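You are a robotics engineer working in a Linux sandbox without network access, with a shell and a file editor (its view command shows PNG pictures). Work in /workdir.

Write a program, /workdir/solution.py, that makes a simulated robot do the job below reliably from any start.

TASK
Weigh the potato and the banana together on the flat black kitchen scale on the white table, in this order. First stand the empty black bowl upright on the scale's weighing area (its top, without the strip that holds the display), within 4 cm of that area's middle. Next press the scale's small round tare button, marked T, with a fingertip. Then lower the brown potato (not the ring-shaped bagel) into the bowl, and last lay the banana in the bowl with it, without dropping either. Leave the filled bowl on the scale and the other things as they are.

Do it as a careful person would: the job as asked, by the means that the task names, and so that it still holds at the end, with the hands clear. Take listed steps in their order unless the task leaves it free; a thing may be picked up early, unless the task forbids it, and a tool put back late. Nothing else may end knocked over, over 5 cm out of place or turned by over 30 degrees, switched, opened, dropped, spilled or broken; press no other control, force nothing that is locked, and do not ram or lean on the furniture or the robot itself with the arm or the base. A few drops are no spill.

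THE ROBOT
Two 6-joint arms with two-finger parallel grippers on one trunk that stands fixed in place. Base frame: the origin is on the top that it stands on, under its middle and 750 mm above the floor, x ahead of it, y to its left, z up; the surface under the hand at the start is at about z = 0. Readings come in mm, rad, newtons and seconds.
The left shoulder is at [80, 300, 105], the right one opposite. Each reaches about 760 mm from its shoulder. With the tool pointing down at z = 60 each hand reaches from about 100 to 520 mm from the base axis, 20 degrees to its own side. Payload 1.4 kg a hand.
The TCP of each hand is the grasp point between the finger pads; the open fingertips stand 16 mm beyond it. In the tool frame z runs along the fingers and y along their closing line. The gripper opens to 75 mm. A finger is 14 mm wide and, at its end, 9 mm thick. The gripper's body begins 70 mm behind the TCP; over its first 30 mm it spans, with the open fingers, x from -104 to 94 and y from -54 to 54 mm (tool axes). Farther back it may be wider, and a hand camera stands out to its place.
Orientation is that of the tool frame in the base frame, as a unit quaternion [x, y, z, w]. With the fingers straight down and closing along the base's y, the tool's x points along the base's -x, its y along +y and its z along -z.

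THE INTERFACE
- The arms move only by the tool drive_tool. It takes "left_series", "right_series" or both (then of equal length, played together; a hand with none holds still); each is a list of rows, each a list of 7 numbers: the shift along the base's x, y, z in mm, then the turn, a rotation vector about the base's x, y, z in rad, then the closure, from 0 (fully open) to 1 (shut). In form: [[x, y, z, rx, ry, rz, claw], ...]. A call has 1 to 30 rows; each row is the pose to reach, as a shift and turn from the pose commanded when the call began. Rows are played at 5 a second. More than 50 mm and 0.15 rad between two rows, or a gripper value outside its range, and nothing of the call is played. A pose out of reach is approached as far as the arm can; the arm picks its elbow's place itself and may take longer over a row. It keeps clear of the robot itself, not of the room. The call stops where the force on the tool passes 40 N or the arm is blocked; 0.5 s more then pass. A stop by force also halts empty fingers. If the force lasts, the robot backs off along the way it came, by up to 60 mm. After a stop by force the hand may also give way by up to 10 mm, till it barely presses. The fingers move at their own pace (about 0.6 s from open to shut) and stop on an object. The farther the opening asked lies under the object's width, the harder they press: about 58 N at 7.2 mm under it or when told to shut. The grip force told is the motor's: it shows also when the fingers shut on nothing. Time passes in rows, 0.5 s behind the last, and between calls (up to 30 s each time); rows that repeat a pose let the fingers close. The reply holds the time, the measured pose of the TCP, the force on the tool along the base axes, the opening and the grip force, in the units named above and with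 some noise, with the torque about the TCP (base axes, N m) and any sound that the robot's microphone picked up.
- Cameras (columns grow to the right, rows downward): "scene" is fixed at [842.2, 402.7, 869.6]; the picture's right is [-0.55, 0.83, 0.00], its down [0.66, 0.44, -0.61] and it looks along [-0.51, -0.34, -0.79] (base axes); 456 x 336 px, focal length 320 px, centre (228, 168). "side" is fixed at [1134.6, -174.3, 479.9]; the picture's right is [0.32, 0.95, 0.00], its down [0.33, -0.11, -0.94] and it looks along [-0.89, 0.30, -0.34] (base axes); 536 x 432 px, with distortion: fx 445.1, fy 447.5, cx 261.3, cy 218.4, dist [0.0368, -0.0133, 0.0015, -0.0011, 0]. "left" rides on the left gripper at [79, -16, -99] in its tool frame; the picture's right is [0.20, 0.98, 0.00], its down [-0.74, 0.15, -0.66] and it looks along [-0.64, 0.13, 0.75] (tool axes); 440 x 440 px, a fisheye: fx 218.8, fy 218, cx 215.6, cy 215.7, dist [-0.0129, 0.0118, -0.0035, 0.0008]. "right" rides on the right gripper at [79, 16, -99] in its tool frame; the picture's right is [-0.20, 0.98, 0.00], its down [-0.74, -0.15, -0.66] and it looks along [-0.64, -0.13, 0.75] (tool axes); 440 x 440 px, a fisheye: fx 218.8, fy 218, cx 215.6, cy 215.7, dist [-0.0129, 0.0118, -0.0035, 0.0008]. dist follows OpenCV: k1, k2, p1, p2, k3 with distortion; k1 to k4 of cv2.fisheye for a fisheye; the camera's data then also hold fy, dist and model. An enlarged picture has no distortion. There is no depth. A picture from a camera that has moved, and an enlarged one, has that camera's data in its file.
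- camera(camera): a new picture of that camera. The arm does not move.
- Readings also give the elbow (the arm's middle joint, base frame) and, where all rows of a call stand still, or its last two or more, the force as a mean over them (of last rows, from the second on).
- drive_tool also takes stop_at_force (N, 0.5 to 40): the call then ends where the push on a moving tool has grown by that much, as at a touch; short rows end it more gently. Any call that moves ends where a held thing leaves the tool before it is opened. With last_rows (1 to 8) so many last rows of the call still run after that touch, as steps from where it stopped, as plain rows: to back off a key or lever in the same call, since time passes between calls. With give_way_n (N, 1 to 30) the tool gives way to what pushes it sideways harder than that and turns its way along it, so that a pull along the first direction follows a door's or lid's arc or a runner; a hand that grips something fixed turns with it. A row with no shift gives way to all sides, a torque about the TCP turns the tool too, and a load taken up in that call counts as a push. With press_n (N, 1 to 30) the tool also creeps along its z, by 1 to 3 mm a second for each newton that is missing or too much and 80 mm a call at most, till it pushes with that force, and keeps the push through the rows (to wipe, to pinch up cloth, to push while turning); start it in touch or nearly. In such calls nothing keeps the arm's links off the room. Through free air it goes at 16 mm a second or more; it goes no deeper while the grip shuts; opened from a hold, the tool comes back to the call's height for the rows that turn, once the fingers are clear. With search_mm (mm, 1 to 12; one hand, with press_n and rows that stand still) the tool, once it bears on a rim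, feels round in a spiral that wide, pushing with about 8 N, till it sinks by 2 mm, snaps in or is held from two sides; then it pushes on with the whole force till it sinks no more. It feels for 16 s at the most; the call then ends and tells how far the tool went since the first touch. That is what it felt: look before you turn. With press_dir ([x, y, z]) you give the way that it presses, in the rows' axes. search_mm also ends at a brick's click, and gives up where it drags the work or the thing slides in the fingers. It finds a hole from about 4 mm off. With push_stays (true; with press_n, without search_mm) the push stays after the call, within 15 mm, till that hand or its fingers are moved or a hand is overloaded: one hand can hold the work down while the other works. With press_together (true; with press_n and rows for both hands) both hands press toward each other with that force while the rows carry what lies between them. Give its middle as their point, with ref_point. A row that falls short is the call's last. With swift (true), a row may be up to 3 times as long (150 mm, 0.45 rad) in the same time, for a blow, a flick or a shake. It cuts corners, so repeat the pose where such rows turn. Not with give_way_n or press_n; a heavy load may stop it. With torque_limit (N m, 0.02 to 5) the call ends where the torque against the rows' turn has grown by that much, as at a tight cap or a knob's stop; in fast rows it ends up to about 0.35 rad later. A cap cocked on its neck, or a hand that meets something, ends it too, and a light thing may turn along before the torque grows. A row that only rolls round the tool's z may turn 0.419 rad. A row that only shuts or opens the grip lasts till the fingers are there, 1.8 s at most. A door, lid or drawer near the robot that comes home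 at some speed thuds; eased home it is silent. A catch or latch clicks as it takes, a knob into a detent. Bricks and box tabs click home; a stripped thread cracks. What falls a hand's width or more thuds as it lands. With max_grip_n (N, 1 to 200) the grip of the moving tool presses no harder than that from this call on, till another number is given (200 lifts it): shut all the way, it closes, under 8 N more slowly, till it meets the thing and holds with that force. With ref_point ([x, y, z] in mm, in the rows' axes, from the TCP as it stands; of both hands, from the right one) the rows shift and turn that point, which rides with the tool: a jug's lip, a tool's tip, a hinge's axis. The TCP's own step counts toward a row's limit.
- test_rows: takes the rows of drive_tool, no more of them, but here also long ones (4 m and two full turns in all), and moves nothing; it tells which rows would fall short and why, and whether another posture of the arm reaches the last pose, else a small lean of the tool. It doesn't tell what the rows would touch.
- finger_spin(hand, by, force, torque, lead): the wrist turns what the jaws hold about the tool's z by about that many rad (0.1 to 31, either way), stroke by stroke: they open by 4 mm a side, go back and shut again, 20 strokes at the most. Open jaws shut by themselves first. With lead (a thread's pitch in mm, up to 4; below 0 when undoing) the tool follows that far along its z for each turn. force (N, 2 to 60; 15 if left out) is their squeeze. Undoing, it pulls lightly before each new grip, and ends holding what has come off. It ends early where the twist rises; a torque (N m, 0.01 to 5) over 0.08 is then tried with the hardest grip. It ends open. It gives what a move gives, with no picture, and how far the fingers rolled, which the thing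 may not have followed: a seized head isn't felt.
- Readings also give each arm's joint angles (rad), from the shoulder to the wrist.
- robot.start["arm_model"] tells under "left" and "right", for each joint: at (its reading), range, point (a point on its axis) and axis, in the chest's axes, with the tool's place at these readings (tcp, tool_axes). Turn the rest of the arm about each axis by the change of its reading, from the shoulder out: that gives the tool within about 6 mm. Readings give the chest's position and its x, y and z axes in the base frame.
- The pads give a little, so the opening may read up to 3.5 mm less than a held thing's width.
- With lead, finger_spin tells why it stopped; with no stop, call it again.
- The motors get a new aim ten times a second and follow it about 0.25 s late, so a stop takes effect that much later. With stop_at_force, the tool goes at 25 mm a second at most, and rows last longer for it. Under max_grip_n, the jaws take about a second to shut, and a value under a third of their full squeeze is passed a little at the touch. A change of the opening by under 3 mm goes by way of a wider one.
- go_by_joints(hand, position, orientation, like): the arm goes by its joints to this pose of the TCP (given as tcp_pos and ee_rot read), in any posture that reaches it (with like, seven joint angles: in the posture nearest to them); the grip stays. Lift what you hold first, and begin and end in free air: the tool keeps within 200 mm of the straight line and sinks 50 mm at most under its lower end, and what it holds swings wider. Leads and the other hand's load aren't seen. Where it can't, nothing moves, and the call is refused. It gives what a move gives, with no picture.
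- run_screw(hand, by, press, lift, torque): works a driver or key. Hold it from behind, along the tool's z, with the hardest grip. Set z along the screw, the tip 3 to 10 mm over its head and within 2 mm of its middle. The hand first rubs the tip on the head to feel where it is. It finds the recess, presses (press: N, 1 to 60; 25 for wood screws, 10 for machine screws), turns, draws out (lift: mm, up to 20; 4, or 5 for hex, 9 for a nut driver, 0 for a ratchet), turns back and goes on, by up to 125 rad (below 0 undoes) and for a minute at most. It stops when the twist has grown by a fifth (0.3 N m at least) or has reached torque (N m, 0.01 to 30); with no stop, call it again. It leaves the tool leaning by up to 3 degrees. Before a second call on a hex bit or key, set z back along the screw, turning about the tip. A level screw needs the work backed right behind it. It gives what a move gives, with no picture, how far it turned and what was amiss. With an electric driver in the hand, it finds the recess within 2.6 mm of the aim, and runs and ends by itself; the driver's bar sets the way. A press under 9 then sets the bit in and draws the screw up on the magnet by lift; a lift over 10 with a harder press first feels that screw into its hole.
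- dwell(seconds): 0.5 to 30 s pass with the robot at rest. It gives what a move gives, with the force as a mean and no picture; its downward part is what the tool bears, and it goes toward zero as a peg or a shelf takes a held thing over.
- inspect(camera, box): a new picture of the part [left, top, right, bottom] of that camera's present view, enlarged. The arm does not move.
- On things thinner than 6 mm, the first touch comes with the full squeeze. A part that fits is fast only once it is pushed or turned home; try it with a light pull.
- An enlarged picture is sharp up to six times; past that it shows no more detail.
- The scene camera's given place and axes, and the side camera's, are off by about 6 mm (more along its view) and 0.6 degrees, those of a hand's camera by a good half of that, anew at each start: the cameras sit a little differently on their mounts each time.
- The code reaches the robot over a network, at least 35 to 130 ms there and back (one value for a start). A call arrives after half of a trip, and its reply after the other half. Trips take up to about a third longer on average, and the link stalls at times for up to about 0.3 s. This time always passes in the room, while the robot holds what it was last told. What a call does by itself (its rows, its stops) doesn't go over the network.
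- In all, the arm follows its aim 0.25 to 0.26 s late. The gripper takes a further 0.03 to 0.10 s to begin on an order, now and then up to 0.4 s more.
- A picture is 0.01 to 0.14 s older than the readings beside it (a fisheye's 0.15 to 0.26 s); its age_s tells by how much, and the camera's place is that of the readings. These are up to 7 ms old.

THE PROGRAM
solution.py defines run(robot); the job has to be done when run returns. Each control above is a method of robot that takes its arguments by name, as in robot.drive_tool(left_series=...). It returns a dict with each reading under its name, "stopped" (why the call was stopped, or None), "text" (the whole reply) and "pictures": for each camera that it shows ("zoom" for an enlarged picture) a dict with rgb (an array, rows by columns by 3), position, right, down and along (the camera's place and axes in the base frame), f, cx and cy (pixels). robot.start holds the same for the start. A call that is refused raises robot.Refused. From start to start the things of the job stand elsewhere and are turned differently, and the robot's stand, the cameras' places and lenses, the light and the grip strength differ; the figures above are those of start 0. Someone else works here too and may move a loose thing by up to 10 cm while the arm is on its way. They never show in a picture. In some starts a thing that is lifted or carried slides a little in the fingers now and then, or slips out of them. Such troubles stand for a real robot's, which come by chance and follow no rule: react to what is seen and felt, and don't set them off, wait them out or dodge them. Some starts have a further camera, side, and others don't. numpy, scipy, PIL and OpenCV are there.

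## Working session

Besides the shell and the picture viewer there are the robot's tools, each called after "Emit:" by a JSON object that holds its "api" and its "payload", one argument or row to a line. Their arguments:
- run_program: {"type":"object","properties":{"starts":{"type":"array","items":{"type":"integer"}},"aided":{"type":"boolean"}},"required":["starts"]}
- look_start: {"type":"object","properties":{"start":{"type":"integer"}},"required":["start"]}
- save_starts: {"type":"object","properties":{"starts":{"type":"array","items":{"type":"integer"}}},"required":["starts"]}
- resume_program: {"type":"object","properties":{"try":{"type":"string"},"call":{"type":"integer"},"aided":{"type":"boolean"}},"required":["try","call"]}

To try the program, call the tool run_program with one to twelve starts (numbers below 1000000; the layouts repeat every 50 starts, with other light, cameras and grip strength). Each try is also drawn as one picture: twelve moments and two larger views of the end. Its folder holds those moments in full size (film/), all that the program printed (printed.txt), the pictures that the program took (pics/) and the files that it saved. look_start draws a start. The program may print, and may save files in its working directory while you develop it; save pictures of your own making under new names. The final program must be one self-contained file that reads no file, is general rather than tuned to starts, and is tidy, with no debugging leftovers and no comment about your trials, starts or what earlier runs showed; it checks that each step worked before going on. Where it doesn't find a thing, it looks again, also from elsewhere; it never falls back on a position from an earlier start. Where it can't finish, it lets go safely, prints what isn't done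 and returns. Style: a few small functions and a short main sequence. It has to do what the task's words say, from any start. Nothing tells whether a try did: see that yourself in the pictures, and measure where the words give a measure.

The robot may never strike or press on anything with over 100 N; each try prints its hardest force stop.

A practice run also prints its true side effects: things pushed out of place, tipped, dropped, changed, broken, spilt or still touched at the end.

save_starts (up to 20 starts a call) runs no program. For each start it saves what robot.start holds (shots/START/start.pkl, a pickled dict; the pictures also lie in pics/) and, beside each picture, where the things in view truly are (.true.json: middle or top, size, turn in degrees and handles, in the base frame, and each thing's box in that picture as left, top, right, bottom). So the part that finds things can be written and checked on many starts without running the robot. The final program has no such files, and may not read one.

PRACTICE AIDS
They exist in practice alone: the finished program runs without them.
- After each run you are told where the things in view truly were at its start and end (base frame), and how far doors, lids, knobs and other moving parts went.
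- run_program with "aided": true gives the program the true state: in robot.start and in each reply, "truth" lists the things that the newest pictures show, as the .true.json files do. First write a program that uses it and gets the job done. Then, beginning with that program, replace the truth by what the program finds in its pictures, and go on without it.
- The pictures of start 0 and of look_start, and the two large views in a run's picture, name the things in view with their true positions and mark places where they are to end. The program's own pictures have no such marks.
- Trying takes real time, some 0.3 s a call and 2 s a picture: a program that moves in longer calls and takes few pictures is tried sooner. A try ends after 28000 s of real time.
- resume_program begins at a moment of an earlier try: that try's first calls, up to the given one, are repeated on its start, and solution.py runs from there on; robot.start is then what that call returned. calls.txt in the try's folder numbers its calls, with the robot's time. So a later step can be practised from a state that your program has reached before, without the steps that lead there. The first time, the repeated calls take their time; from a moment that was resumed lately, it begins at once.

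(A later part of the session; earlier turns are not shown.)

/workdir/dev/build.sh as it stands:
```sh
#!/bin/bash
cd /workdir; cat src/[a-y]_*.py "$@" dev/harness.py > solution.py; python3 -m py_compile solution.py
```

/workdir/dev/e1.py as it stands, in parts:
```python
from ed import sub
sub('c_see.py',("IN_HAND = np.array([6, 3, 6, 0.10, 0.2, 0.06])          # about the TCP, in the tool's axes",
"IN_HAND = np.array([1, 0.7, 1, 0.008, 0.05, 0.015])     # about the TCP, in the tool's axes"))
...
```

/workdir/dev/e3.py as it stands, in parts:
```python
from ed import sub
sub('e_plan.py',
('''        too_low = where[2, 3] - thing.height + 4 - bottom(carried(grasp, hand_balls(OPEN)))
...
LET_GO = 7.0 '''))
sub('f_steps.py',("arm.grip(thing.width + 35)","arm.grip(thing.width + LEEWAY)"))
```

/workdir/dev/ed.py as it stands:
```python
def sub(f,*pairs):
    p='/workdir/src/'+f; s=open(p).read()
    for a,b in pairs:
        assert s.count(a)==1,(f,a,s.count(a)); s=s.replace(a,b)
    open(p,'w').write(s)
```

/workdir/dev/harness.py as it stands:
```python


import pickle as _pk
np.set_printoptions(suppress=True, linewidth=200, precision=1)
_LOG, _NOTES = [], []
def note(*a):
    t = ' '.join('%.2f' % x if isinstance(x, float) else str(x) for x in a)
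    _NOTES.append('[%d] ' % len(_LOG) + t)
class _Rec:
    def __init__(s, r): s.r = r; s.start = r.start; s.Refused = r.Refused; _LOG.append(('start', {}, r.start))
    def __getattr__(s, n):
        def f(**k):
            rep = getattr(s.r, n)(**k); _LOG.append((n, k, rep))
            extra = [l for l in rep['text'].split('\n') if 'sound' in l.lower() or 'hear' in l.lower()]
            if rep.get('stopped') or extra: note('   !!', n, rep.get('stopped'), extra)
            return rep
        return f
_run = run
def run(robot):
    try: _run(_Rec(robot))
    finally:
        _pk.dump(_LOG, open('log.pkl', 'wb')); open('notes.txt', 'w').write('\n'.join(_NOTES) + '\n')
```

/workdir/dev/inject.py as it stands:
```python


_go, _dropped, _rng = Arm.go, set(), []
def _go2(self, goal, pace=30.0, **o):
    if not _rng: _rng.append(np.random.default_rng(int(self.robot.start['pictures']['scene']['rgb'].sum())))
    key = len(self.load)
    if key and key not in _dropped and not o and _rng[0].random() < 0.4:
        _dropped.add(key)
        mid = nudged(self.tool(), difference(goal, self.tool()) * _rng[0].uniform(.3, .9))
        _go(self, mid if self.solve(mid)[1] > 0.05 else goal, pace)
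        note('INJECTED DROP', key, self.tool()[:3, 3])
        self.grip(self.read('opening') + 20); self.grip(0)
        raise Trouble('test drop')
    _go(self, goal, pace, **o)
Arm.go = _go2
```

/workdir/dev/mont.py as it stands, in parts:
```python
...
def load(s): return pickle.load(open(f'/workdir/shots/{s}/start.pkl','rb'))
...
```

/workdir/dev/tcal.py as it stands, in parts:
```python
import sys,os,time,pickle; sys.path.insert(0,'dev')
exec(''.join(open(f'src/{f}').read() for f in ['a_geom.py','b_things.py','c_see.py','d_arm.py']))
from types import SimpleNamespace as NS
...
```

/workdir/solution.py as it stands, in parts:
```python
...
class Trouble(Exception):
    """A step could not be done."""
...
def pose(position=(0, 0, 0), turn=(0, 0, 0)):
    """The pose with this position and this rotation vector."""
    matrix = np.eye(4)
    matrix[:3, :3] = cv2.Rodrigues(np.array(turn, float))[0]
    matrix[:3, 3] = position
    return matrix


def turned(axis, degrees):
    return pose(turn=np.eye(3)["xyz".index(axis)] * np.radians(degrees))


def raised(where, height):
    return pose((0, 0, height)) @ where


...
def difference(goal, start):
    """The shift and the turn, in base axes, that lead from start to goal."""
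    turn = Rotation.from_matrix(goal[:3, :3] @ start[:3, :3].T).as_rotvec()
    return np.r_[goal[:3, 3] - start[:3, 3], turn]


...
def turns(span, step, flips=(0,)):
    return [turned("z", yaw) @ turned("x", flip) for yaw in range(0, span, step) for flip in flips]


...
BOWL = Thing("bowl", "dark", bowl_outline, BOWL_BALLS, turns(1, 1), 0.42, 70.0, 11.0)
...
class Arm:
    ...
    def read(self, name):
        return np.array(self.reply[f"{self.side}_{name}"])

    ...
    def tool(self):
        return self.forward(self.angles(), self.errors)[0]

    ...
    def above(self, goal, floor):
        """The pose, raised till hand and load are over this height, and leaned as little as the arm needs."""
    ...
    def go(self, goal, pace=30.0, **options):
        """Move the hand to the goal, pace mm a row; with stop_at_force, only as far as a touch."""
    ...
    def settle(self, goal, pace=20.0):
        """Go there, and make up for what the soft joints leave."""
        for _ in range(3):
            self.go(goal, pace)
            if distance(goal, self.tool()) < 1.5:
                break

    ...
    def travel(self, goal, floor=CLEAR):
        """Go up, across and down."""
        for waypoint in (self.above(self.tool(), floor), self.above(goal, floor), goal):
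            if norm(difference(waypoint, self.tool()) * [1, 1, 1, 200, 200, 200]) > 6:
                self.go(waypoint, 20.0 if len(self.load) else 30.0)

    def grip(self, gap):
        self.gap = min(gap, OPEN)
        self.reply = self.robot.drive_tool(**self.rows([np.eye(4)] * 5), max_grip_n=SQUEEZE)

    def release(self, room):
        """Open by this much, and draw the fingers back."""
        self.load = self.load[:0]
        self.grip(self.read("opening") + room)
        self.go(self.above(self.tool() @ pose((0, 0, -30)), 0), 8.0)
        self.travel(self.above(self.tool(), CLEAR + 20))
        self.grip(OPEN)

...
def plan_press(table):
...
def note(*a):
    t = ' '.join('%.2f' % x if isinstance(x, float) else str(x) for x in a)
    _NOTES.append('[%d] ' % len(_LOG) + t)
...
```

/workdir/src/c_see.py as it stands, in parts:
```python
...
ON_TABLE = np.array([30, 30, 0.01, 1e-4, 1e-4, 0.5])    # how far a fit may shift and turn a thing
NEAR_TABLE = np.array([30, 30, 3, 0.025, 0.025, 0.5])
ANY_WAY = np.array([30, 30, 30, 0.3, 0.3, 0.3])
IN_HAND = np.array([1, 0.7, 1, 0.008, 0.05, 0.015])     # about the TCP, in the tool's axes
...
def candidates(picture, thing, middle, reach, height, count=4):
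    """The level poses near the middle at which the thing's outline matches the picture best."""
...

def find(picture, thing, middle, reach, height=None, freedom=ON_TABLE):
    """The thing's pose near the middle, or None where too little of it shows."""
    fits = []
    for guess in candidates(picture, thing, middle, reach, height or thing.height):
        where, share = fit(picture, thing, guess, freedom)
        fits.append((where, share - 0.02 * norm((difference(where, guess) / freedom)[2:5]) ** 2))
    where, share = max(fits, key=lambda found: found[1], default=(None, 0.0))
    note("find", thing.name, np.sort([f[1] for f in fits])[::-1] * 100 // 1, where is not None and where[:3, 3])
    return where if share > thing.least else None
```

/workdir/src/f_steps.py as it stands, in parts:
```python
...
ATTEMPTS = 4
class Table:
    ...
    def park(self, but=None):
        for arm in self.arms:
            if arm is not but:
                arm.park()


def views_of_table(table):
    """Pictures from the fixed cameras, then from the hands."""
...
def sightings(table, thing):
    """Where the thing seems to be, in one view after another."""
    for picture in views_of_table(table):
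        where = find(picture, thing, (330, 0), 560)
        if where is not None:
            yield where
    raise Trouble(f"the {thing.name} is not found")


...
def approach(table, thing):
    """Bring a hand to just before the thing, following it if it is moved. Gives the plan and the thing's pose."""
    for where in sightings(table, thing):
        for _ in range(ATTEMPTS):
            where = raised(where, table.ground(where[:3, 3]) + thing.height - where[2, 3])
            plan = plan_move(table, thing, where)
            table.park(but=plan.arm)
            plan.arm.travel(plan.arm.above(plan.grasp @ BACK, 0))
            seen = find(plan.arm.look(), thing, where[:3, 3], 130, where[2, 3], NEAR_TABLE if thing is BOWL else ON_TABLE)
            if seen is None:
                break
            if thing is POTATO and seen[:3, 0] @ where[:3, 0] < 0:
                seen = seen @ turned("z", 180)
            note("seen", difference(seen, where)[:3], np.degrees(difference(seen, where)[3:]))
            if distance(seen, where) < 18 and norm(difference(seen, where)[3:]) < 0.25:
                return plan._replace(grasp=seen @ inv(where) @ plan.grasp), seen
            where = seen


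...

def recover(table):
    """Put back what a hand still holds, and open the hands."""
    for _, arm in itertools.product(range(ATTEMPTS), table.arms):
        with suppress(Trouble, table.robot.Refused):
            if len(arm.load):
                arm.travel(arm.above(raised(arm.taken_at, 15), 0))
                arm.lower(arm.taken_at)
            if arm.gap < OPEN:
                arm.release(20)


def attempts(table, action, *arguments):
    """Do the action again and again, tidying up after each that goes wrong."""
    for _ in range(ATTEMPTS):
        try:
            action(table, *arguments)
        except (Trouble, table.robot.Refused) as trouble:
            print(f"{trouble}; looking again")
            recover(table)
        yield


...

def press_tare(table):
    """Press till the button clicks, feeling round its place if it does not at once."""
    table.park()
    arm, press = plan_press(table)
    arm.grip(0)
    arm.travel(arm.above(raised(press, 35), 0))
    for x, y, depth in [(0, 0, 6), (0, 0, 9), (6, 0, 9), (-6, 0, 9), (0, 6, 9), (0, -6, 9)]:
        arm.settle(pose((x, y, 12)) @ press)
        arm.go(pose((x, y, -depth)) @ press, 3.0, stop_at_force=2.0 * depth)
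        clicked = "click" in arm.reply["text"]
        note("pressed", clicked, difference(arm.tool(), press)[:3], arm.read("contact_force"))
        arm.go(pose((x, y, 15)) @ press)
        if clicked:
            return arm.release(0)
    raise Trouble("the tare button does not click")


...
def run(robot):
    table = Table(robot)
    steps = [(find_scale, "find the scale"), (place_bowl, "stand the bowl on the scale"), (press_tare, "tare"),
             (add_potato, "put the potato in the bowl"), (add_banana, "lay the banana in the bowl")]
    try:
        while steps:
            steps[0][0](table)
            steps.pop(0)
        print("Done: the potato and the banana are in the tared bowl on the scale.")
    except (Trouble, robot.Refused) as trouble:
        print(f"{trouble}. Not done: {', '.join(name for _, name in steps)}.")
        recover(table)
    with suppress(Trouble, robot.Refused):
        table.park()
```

```bash
cd /workdir/dev; cat > e4.py <<'EOF'
from ed import sub
sub('c_see.py',
('''ANY_WAY = np''','''ASKEW = np.array([30, 30, 10, 0.1, 0.1, 0.5])
ANY_WAY = np'''),
('''def find(picture, thing, middle, reach, height=None, freedom=ON_TABLE):''','''def find(picture, thing, middle, reach, height=None, freedom=ON_TABLE, guesses=()):'''),
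('''    for guess in candidates(picture, thing, middle, reach, height or thing.height):''','''    for guess in [*guesses, *candidates(picture, thing, middle, reach, height or thing.height)]:'''))
sub('f_steps.py',
('''    """Where the thing seems to be, in one view after another."""
    for picture in views_of_table(table):
        where = find(picture, thing, (330, 0), 560)
        if where is not None:
            yield where
''','''    """Where the thing seems to be, in one view after another. The bowl may also rest on the scale's edge."""
    for picture in views_of_table(table):
        for freedom in (ON_TABLE, ASKEW) if thing is BOWL else (ON_TABLE,):
            where = find(picture, thing, (330, 0), 560, freedom=freedom)
            if where is not None:
                yield where
'''),
('''    for where in sightings(table, thing):
        for _ in range(ATTEMPTS):
''','''    freedom = NEAR_TABLE if thing is BOWL else ON_TABLE
    for where in sightings(table, thing):
        for _ in range(ATTEMPTS):
'''),
('''130, where[2, 3], NEAR_TABLE if thing is BOWL else ON_TABLE)''','''130, where[2, 3], freedom, [where])'''),
('''    """Do the action again and again, tidying up after each that goes wrong."""
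    for _ in range(ATTEMPTS):
        try:
            action(table, *arguments)
        except (Trouble, table.robot.Refused) as trouble:
            print(f"{trouble}; looking again")
            recover(table)
        yield
''','''    """Do the action again and again, tidying up after each that goes wrong. Gives whether each went through."""
    for _ in range(ATTEMPTS):
        try:
            action(table, *arguments)
            yield True
        except (Trouble, table.robot.Refused) as trouble:
            print(f"Trouble: {trouble}.")
            recover(table)
            yield False
'''),
('''def press_tare(table):
    """Press till the button clicks, feeling round its place if it does not at once."""
    table.park()
    arm, press = plan_press(table)
    arm.grip(0)
    arm.travel(arm.above(raised(press, 35), 0))
    for x, y, depth in [(0, 0, 6), (0, 0, 9), (6, 0, 9), (-6, 0, 9), (0, 6, 9), (0, -6, 9)]:
        arm.settle(pose((x, y, 12)) @ press)
        arm.go(pose((x, y, -depth)) @ press, 3.0, stop_at_force=2.0 * depth)
        clicked = "click" in arm.reply["text"]
        note("pressed", clicked, difference(arm.tool(), press)[:3], arm.read("contact_force"))
        arm.go(pose((x, y, 15)) @ press)
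        if clicked:
            return arm.release(0)
    raise Trouble("the tare button does not click")
''','''def tare(table):
    if not any(attempts(table, press_button)):
        raise Trouble("the scale is not tared")
'''),
('''def recover(table):''','''def press_button(table):
    """Press till the tare button clicks, feeling round its place if it does not at once."""
    table.park()
    arm, press = plan_press(table)
    arm.grip(0)
    arm.travel(arm.above(raised(press, 35), 0))
    for x, y, depth in [(0, 0, 7.5), (0, 0, 11), (6, 0, 9), (-6, 0, 9), (0, 6, 9), (0, -6, 9)]:
        arm.settle(pose((x, y, 12)) @ press)
        arm.go(pose((x, y, -depth)) @ press, 3.0, stop_at_force=2.0 * depth)
        clicked = "click" in arm.reply["text"]
        note("pressed", clicked, difference(arm.tool(), press)[:3], arm.read("contact_force"))
        arm.go(pose((x, y, 15)) @ press)
        if clicked:
            return arm.release(0)
    raise Trouble("the tare button does not click")


def recover(table):'''),
('''(press_tare, "tare")''','''(tare, "tare")'''))
EOF
python3 e4.py; ./build.sh dev/inject.py; sed -i 's/_rng\[0\].random() < 0.4/_rng[0].random() < 0.3/' ../solution.py; grep -n "_rng\[0\].random" ../solution.py
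```

```text
974:    if key and key not in _dropped and not o and _rng[0].random() < 0.3:
```

```bash
cd /workdir/dev; ./build.sh dev/inject.py
```

```text
(no output)
```

Emit:
{"api": "run_program", "payload": {
  "starts": [22,24,27,59],
  "aided": true
}}

```text
start 22: the program ran to its end; ended at 381 s after 210 calls; force stops 0; side effects: none; picture: runs/013_start22/film.png
truly, at the start (base frame, mm): takeout bowl middle [341.0, 312.0, 35.0], turned -122.0 degrees; kitchen scale pan top [412.0, 80.0, 18.0], turned 90.0 degrees; kitchen scale tare button middle [516.0, 135.0, 19.0], slid to -0.0 (shut 0.0, open 2.0); potato middle [318.0, -197.0, 24.0], turned -55.0 degrees; banana middle [205.0, 158.0, 16.0]; wide usb plug middle [404.0, -288.0, 3.0], turned 40.0 degrees; cross screwdriver middle [340.0, -460.0, 15.0], turned -172.0 degrees; kitchen scale middle [430.0, 80.0, 9.0], turned 90.0 degrees; chilli middle [241.0, 72.0, 9.0], turned 180.0 degrees; raisin bagel middle [240.0, -43.0, 19.0]; long usb cable middle [112.0, -370.0, 2.0]; laptop power button middle [280.0, -579.0, 9.0], slid to -0.0 (shut 0.0, open 2.0); apple middle [230.0, 640.0, 33.0], turned -150.0 degrees; carrot middle [360.0, 700.0, 16.0], turned -105.0 degrees; tape wad middle [5.0, -358.0, 4.0], turned 150.0 degrees; onion middle [120.0, 600.0, 39.0], turned -170.0 degrees
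truly, at the end (base frame, mm): takeout bowl middle [414.0, 69.0, 53.0], turned -118.0 degrees; kitchen scale pan top [412.0, 80.0, 18.0], turned 90.0 degrees; kitchen scale tare button middle [516.0, 135.0, 19.0], slid to -0.0 (shut 0.0, open 2.0); potato middle [411.0, 53.0, 46.0], turned 2.0 degrees; banana middle [446.0, 83.0, 62.0]; cross screwdriver middle [340.0, -460.0, 15.0], turned -172.0 degrees; laptop power button middle [280.0, -579.0, 9.0], slid to -0.0 (shut 0.0, open 2.0); long usb cable middle [112.0, -370.0, 2.0]; apple middle [230.0, 640.0, 33.0], turned -150.0 degrees; wide usb plug middle [404.0, -288.0, 3.0], turned 40.0 degrees; onion middle [120.0, 600.0, 39.0], turned -170.0 degrees; pencil middle [114.0, -620.0, 4.0], turned 156.0 degrees; laptop lid middle [212.0, -745.0, 121.0], turned to 108.1 degrees (shut 0.0, open 125.0); laptop middle [357.0, -745.0, 8.0], turned 90.0 degrees; paper cup middle [-20.0, 580.0, 56.0], turned 180.0 degrees; chilli middle [241.0, 72.0, 9.0], turned 180.0 degrees
truly, parts that move: kitchen scale tare button slides from 0 (shut) to 2 (open) mm: -0 at the start, -0 to 2 on the way, -0 at the end; laptop power button slides from 0 (shut) to 2 (open) mm: -0 at the start, -0 to -0 on the way, -0 at the end; laptop lid turns from 0 (shut) to 125 (open) degrees: 108.1 at the start, 108.1 to 108.1 on the way, 108.1 at the end
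Trouble: test drop.
Trouble: test drop.
Trouble: test drop.
Done: the potato and the banana are in the tared bowl on the scale.

start 24: the program ran to its end; ended at 369 s after 198 calls; force stops 0; side effects: none; picture: runs/013_start24/film.png
truly, at the start (base frame, mm): takeout bowl middle [494.0, 291.0, 35.0], turned 137.0 degrees; kitchen scale pan top [412.0, 30.0, 18.0], turned 90.0 degrees; kitchen scale tare button middle [516.0, 85.0, 19.0], slid to -0.0 (shut 0.0, open 2.0); potato middle [296.0, -229.0, 24.0], turned 74.0 degrees; banana middle [205.0, 108.0, 16.0]; wide usb plug middle [404.0, -338.0, 3.0], turned 40.0 degrees; cross screwdriver middle [340.0, -510.0, 15.0], turned -172.0 degrees; raisin bagel middle [240.0, -93.0, 19.0]; kitchen scale middle [430.0, 30.0, 9.0], turned 90.0 degrees; chilli middle [241.0, 22.0, 9.0], turned 180.0 degrees; long usb cable middle [112.0, -420.0, 2.0]; carrot middle [360.0, 650.0, 16.0], turned -105.0 degrees; apple middle [230.0, 590.0, 33.0], turned -150.0 degrees; laptop power button middle [280.0, -629.0, 9.0], slid to -0.0 (shut 0.0, open 2.0); onion middle [120.0, 550.0, 39.0], turned -170.0 degrees; tape wad middle [5.0, -408.0, 4.0], turned 150.0 degrees
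truly, at the end (base frame, mm): takeout bowl middle [422.0, 31.0, 53.0], turned 124.0 degrees; kitchen scale pan top [412.0, 30.0, 18.0], turned 90.0 degrees; kitchen scale tare button middle [516.0, 85.0, 19.0], slid to -0.0 (shut 0.0, open 2.0); potato middle [431.0, 18.0, 46.0], turned 68.0 degrees; banana middle [424.0, 66.0, 62.0]; cross screwdriver middle [340.0, -510.0, 15.0], turned -172.0 degrees; apple middle [230.0, 590.0, 33.0], turned -150.0 degrees; wide usb plug middle [404.0, -338.0, 3.0], turned 40.0 degrees; long usb cable middle [112.0, -420.0, 2.0]; laptop power button middle [280.0, -629.0, 9.0], slid to -0.0 (shut 0.0, open 2.0); onion middle [120.0, 550.0, 39.0], turned -170.0 degrees; carrot middle [360.0, 650.0, 16.0], turned -105.0 degrees; pencil middle [114.0, -670.0, 4.0], turned 156.0 degrees; tape wad middle [5.0, -408.0, 4.0], turned 150.0 degrees; paper cup middle [-20.0, 530.0, 56.0], turned 180.0 degrees; laptop lid middle [212.0, -795.0, 121.0], turned to 108.1 degrees (shut 0.0, open 125.0)
truly, parts that move: kitchen scale tare button slides from 0 (shut) to 2 (open) mm: -0 at the start, -0 to 1.9 on the way, -0 at the end; laptop power button slides from 0 (shut) to 2 (open) mm: -0 at the start, -0 to -0 on the way, -0 at the end; laptop lid turns from 0 (shut) to 125 (open) degrees: 108.1 at the start, 108.1 to 108.1 on the way, 108.1 at the end; clamp release lever turns from 0 (shut) to 20 (open) degrees: -0 at the start, -0 to -0 on the way, -0 at the end
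Trouble: test drop.
Trouble: test drop.
Trouble: test drop.
Done: the potato and the banana are in the tared bowl on the scale.

start 27: the program ran to its end; ended at 354 s after 192 calls; force stops 0; side effects: none; picture: runs/013_start27/film.png
truly, at the start (base frame, mm): takeout bowl middle [289.0, 304.0, 35.0], turned -130.0 degrees; kitchen scale pan top [412.0, 30.0, 18.0], turned 90.0 degrees; kitchen scale tare button middle [516.0, 85.0, 19.0], slid to -0.0 (shut 0.0, open 2.0); potato middle [449.0, -144.0, 24.0], turned 101.0 degrees; banana middle [205.0, 108.0, 16.0]; wide usb plug middle [404.0, -338.0, 3.0], turned 40.0 degrees; cross screwdriver middle [340.0, -510.0, 15.0], turned -172.0 degrees; raisin bagel middle [240.0, -93.0, 19.0]; kitchen scale middle [430.0, 30.0, 9.0], turned 90.0 degrees; chilli middle [241.0, 22.0, 9.0], turned 180.0 degrees; long usb cable middle [112.0, -420.0, 2.0]; carrot middle [360.0, 650.0, 16.0], turned -105.0 degrees; apple middle [230.0, 590.0, 33.0], turned -150.0 degrees; laptop power button middle [280.0, -629.0, 9.0], slid to -0.0 (shut 0.0, open 2.0); onion middle [120.0, 550.0, 39.0], turned -170.0 degrees
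truly, at the end (base frame, mm): takeout bowl middle [415.0, 32.0, 53.0], turned -111.0 degrees; kitchen scale pan top [412.0, 30.0, 18.0], turned 90.0 degrees; kitchen scale tare button middle [516.0, 85.0, 19.0], slid to -0.0 (shut 0.0, open 2.0); potato middle [426.0, 15.0, 46.0], turned 38.0 degrees; banana middle [435.0, 59.0, 62.0]; cross screwdriver middle [340.0, -510.0, 15.0], turned -172.0 degrees; apple middle [230.0, 590.0, 33.0], turned -150.0 degrees; long usb cable middle [112.0, -420.0, 2.0]; wide usb plug middle [404.0, -338.0, 3.0], turned 40.0 degrees; laptop power button middle [280.0, -629.0, 9.0], slid to -0.0 (shut 0.0, open 2.0); onion middle [120.0, 550.0, 39.0], turned -170.0 degrees; carrot middle [360.0, 650.0, 16.0], turned -105.0 degrees; pencil middle [114.0, -670.0, 4.0], turned 156.0 degrees; paper cup middle [-20.0, 530.0, 56.0], turned 180.0 degrees; laptop lid middle [212.0, -795.0, 121.0], turned to 108.1 degrees (shut 0.0, open 125.0); laptop middle [357.0, -795.0, 8.0], turned 90.0 degrees
truly, parts that move: kitchen scale tare button slides from 0 (shut) to 2 (open) mm: -0 at the start, -0 to 2 on the way, -0 at the end; laptop power button slides from 0 (shut) to 2 (open) mm: -0 at the start, -0 to -0 on the way, -0 at the end; laptop lid turns from 0 (shut) to 125 (open) degrees: 108.1 at the start, 108.1 to 108.1 on the way, 108.1 at the end
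Trouble: test drop.
Trouble: test drop.
Trouble: test drop.
Done: the potato and the banana are in the tared bowl on the scale.

start 59: the program ran to its end; ended at 349 s after 187 calls; force stops 0; side effects: none; picture: runs/013_start59/film.png
truly, at the start (base frame, mm): takeout bowl middle [391.0, -161.0, 35.0], turned 64.0 degrees; kitchen scale pan top [238.0, 120.0, 18.0], turned -90.0 degrees; kitchen scale tare button middle [134.0, 65.0, 19.0], slid to -0.0 (shut 0.0, open 2.0); potato middle [231.0, 371.0, 24.0], turned 9.0 degrees; banana middle [445.0, 42.0, 16.0]; raisin bagel middle [410.0, 243.0, 19.0]; apple middle [420.0, -440.0, 33.0], turned 30.0 degrees; onion middle [530.0, -400.0, 39.0], turned 10.0 degrees; chilli middle [409.0, 128.0, 9.0], turned 0.0 degrees; carrot middle [290.0, -500.0, 16.0], turned 75.0 degrees; wide usb plug middle [246.0, 488.0, 3.0], turned -140.0 degrees; kitchen scale middle [220.0, 120.0, 9.0], turned -90.0 degrees; paper cup middle [670.0, -380.0, 56.0], turned 0.0 degrees; long usb cable middle [538.0, 570.0, 2.0]; dinner plate middle [600.0, -600.0, 13.0], turned 0.0 degrees; hex key middle [390.0, -670.0, 3.0], turned 85.0 degrees
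truly, at the end (base frame, mm): takeout bowl middle [234.0, 130.0, 53.0], turned 79.0 degrees; kitchen scale pan top [238.0, 120.0, 18.0], turned -90.0 degrees; kitchen scale tare button middle [134.0, 65.0, 19.0], slid to -0.0 (shut 0.0, open 2.0); potato middle [223.0, 140.0, 46.0], turned -110.0 degrees; banana middle [241.0, 99.0, 60.0]; carrot middle [290.0, -500.0, 16.0], turned 75.0 degrees; wide usb plug middle [246.0, 488.0, 3.0], turned -140.0 degrees; apple middle [420.0, -440.0, 33.0], turned 30.0 degrees; masking tape middle [260.0, -660.0, 13.0], turned 0.0 degrees; cross screwdriver middle [310.0, 660.0, 15.0], turned 8.0 degrees; raisin bagel middle [410.0, 243.0, 19.0]; hex key middle [390.0, -670.0, 3.0], turned 85.0 degrees; onion middle [530.0, -400.0, 39.0], turned 10.0 degrees; long usb cable middle [538.0, 570.0, 2.0]; kitchen scale middle [220.0, 120.0, 9.0], turned -90.0 degrees; chilli middle [409.0, 128.0, 9.0], turned 0.0 degrees
truly, parts that move: kitchen scale tare button slides from 0 (shut) to 2 (open) mm: -0 at the start, -0 to 2 on the way, -0 at the end; laptop power button slides from 0 (shut) to 2 (open) mm: -0 at the start, -0 to -0 on the way, -0 at the end; clamp release lever turns from 0 (shut) to 20 (open) degrees: -0 at the start, -0 to -0 on the way, -0 at the end
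Trouble: test drop.
Trouble: test drop.
Done: the potato and the banana are in the tared bowl on the scale.
```

```bash
cd /workdir/dev; python3 rep.py 013 | cut -c1-200;  python3 rep.py 012 | grep -v '^   ' | cut -c1-200; sed -n '/INJECTED/,$p' ../runs/013_start22/notes.txt | head -24 | cut -c1-120
```

```text
013_start22 bowl z55 t2 [  0 -11] t0 pot z47 t0 [  0 -11] ban z74>62>62 t0 [  2 -11]
    bowl [96, 76, 19, 16, 18, 57, 21, 92, 69, 72, 74, 50, 80, 69, 45, 62] pot [99, 85, 99, 85, 91] ban [99, 99, 97, 99, 96] hand ['0.67', '0.71', '0.67', '0.63', '0.55', '0.55'] tips ['2/0.23', '2/0.5
       [151]    !! drive_tool stopped in row 5 (right hand): the force on the tool changed by as much as was asked; the commanded pose now lies on the row's line, as far along a
       [152]    !! drive_tool stopped in row 3 (right hand): the force on the tool changed by as much as was asked; the commanded pose now lies on the row's line, as far along a
013_start24 incomplete
    bowl [96, 92, 16, 16, 16, 99, 21, 97, 27, 96, 84, 72, 77, 48, 77, 37, 73] pot [99, 93, 99, 99, 95] ban [99, 99, 97] hand ['0.61', '0.61', '0.66', '0.56', '0.62'] tips ['2/0.32', '2/0.50']
013_start27 incomplete
    bowl [95, 83, 93, 16, 19, 15, 48, -25, 84, 69, 66, 76, 51, 76, 37, 69] pot [99, 95, 99, 98, 88] ban [99, 99, 97] hand ['0.61', '0.67', '0.73', '0.55', '0.57'] tips ['2/0.25', '2/0.42']
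       [35] seen [63.4 24.4 -5.1] [ 0.4  0.9 -0. ]
       [128]    !! drive_tool None ['heard: thud']
013_start59 bowl z54 t1 [ 1 13] t0 pot z49 t0 [-3 13] ban z71>61>60 t0 [-4 10]
    bowl [94, 89, 13, 15, 13, 93, 85, 62, 54, 73, 81, 45, 74] pot [99, 99, 86] ban [99, 99, 96, 99, 94] hand ['0.71', '0.68', '0.40', '0.42', '0.44'] tips ['2/0.47', '1/0.39']
       [95]    !! drive_tool stopped in row 7 (left hand): the force on the tool changed by as much as was asked; the commanded pose now lies on the row's line, as far along as 
012_start21 bowl z54 t2 [  3 -16] t0 pot z49 t0 [  6 -14] ban z75>66>63 t1 [  1 -11]
012_start22 incomplete
012_start23 bowl z55 t3 [  1 -11] t0 pot z50 t0 [  1 -12] ban z77>66>63 t0 [ -3 -12]
012_start25 bowl z55 t3 [ 3 -6] t0 pot z46 t0 [ 5 -4] ban z77>63>63 t0 [ 5 -6]
012_start26 bowl z56 t3 [-2 -6] t0 pot z48 t0 [-2 -6] ban z73>62>62 t0 [ 0 -3]
012_start29 bowl z56 t4 [ 2 -9] t0 pot z46 t0 [ 4 -8] ban z76>66>62 t1 [ 3 -3]
012_start56 incomplete
012_start58 bowl z54 t1 [13  1] t0 pot z48 t0 [13  1] ban z80>65>62 t1 [22  4]
[45] INJECTED DROP 32 [289.3 216.9 108.5]
[53] find bowl [19. 11.  8.  5.] [374.8 129.6  88. ]
[55] find bowl [16. 13.  8.] [397.7 108.2  88. ]
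[57] find bowl [18. 11.  9.  9.] [393.9 140.6  88. ]
[59] find bowl [57. 22. 22. 20.] [369.1 231.4  70. ]
[60] passes left 9 every row is in reach
[60] plan bowl left 9.85 [301.2 249.6  56.3] [ 30.   -8.  -47.8] [328.9 105.4  74.3] [ 30.   -8.  -47.8]
[64] find bowl [  21.   -6.  -55. -265. -691.] [376.9 209.   78.2]
[64] find bowl [ 92.  14.   2. -84.] [368.1 232.8  80.6]
[65] passes left 6 every row is in reach
[65] plan bowl left 9.82 [300.  248.6  54. ] [ 29.6 -15.8 -46.1] [328.9 105.4  74.3] [ 30.   -8.  -47.8]
[69] find bowl [  69.    8.  -11.  -48. -163.] [368.1 234.8  76.8]
[69] seen [-0.   1.9  6.8] [-1.4 -1.   0. ]
[72] lower [ 0.7  0.5 -0.5] [0.  0.7 1.7]
[73] gripped 10.6 29.5
[75] find scale [95. 95. 95. 29.] [420.9  91.2  18. ]
[78] find scale [66. 66. 32. 23.] [420.7  90.7  18. ]
[81] lower [-2.4  3.  -1.8] [ 1.2 -2.4  2. ]
[81] placed bowl [399.1  84.7  89.5]
[88] find bowl [72. 72. 69. 12.] [401.6  81.   88. ]
[88] bowl off 10.24
[90] passes left 4 every row is in reach
[90] press left 26.45 [504.7 148.1  37.5] [  7.1 -15.  -54.5] 39.15
[97]    !! drive_tool None ['heard: click']
```

```bash
cd /workdir/dev; cat > final.sh <<'EOF'
#!/bin/bash
cd /workdir; cat src/[a-y]_*.py | grep -v -E '^\s*note\(|^\s*change = difference' > solution.py; python3 -m py_compile solution.py
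EOF
chmod +x final.sh; ./final.sh; cd ..; wc solution.py; awk 'length>120{print FILENAME": "FNR": "length": "$0}' solution.py; python3 -m pyflakes solution.py 2>&1 | head; python3 - <<'EOF'
import ast,re,collections
s=open('/workdir/solution.py').read(); t=ast.parse(s)
names=[n.name for n in ast.walk(t) if isinstance(n,(ast.FunctionDef,ast.ClassDef))]+[x.id for n in t.body if isinstance(n,ast.Assign) for x in n.targets if isinstance(x,ast.Name)]+[a.asname or a.name for n in t.body if isinstance(n,(ast.Import,ast.ImportFrom)) for a in n.names]
print([n for n in names if len(re.findall(r'\b'+n+r'\b',s))<2])
print(len([n for n in ast.walk(t) if isinstance(n,ast.FunctionDef)]), sorted([(n.end_lineno-n.lineno+1,n.name) for n in ast.walk(t) if isinstance(n,ast.FunctionDef)])[-8:])
EOF
grep -n -i -E "note|start [0-9]|trial|run [0-9]|debug" solution.py
```

```text
  953  5454 44109 solution.py
solution.py: 384: 123:         """The readings on the way from these joint readings to the goal: straight, or in a level arc if the hand turns."""
solution.py: 529: 123: RIM_PINCH = pose((78, 0, -2)) @ turned("y", 33) @ pose((0, 0, -14))     # the outer finger bears on the lip and on the wall
python3.13: No module named pyflakes
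[]
97 [(16, 'balls_outline'), (16, 'grasps'), (16, 'plan_move'), (17, 'approach'), (17, 'solve_errors'), (18, 'carry'), (19, 'fit'), (22, 'candidates')]
255:    def placed(trial):
256:        return pivot @ pose(*np.split(trial * freedom, 2)) @ inv(pivot) @ guess
258:    def misses(trial):
259:        return ((picture.project(apply(placed(trial), points)) - edges) * normals).sum(1)[sharp]
266:        step = least_squares(lambda trial: np.r_[misses(trial), trial], step, loss="cauchy", f_scale=reach / 4).x
495:    def misses(trial):
496:        errors, seat = np.split(trial * spread, [8])
497:        mount, rows = nudged(arm.mount, seat), [trial]
```

```bash
cd /workdir/dev; cat > e5.py <<'EOF'
from ed import sub
import re
sub('d_arm.py',('''"""The readings on the way from these joint readings to the goal: straight, or in a level arc if the hand turns."""''','''"""The readings on the way from these joint readings to the goal: straight if it is near, else a level arc."""'''))
sub('e_plan.py',('''RIM_PINCH = pose((78, 0, -2)) @ turned("y", 33) @ pose((0, 0, -14))     # the outer finger bears on the lip and on the wall
''','''# At the bowl's rim, the outer finger bears on both the lip and the wall.
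RIM_PINCH = pose((78, 0, -2)) @ turned("y", 33) @ pose((0, 0, -14))
'''))
for f in ('c_see.py','d_arm.py'):
    p='/workdir/src/'+f; s=open(p).read(); open(p,'w').write(re.sub(r'\btrial\b','values',s))
EOF
python3 e5.py; ./final.sh; cd ..; awk 'length>120{print FNR": "length": "$0}' solution.py; sed -n 250,285p solution.py; cd dev; python3 - <<'EOF'
import glob,json,collections
c=collections.defaultdict(list)
for f in glob.glob('/workdir/shots/*/pics/*.json'):
    if 'true' in f: continue
    d=json.load(open(f)); c[(f.split('_')[-1][:-5],d.get('model'))].append((d['f'],(d.get('dist') or [0])[0]))
for k,v in c.items(): print(k,len(v),min(a for a,b in v),max(a for a,b in v),min(b for a,b in v),max(b for a,b in v))
EOF
```

```text
def fit(picture, thing, guess, freedom, pivot=None):
    """Pull the thing's outline onto the picture's edges. Gives the pose and the share that lies on an edge."""
    pivot = pose(guess[:3, 3]) if pivot is None else pivot
    freedom = freedom * (1, 1, 1, 1, 1, thing is not BOWL)

    def placed(values):
        return pivot @ pose(*np.split(values * freedom, 2)) @ inv(pivot) @ guess

    def misses(values):
        return ((picture.project(apply(placed(values), points)) - edges) * normals).sum(1)[sharp]

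    step = np.zeros(6)
    for reach in (14, 10, 6, 4, 3):
        points, edges, normals, sharp = edges_near(picture, thing, placed(step), reach)
        if sharp.sum() < 8:
            return guess, 0.0
        step = least_squares(lambda values: np.r_[misses(values), values], step, loss="cauchy", f_scale=reach / 4).x
    on_edge = abs(misses(step)) < (2.5 if thing.colour in ("brown", "yellow") else 1.2)
    return placed(step), on_edge.sum() / len(points)


def find(picture, thing, middle, reach, height=None, freedom=ON_TABLE, guesses=()):
    """The thing's pose near the middle, or None where too little of it shows."""
    fits = []
    for guess in [*guesses, *candidates(picture, thing, middle, reach, height or thing.height)]:
        where, share = fit(picture, thing, guess, freedom)
        fits.append((where, share - 0.02 * norm((difference(where, guess) / freedom)[2:5]) ** 2))
    where, share = max(fits, key=lambda found: found[1], default=(None, 0.0))
    return where if share > thing.least else None


# ---------------------------------------------------------------- the arms

JOINTS = [0, 1, 3, 4, 5, 6]     # the readings list a seventh joint that does not move
OPEN = 75.0
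SQUEEZE = 25.0                  # N
('left', 'fisheye') 40 218.8 218.8 -0.0129 -0.0129
('scene', None) 40 280.9 461.6 0 0
('side', 'radial') 40 422.7 585.6 0.0368 0.0368
('right', 'fisheye') 40 218.8 218.8 -0.0129 -0.0129
```

```bash
cd /workdir/dev; ./build.sh
```

```text
(no output)
```

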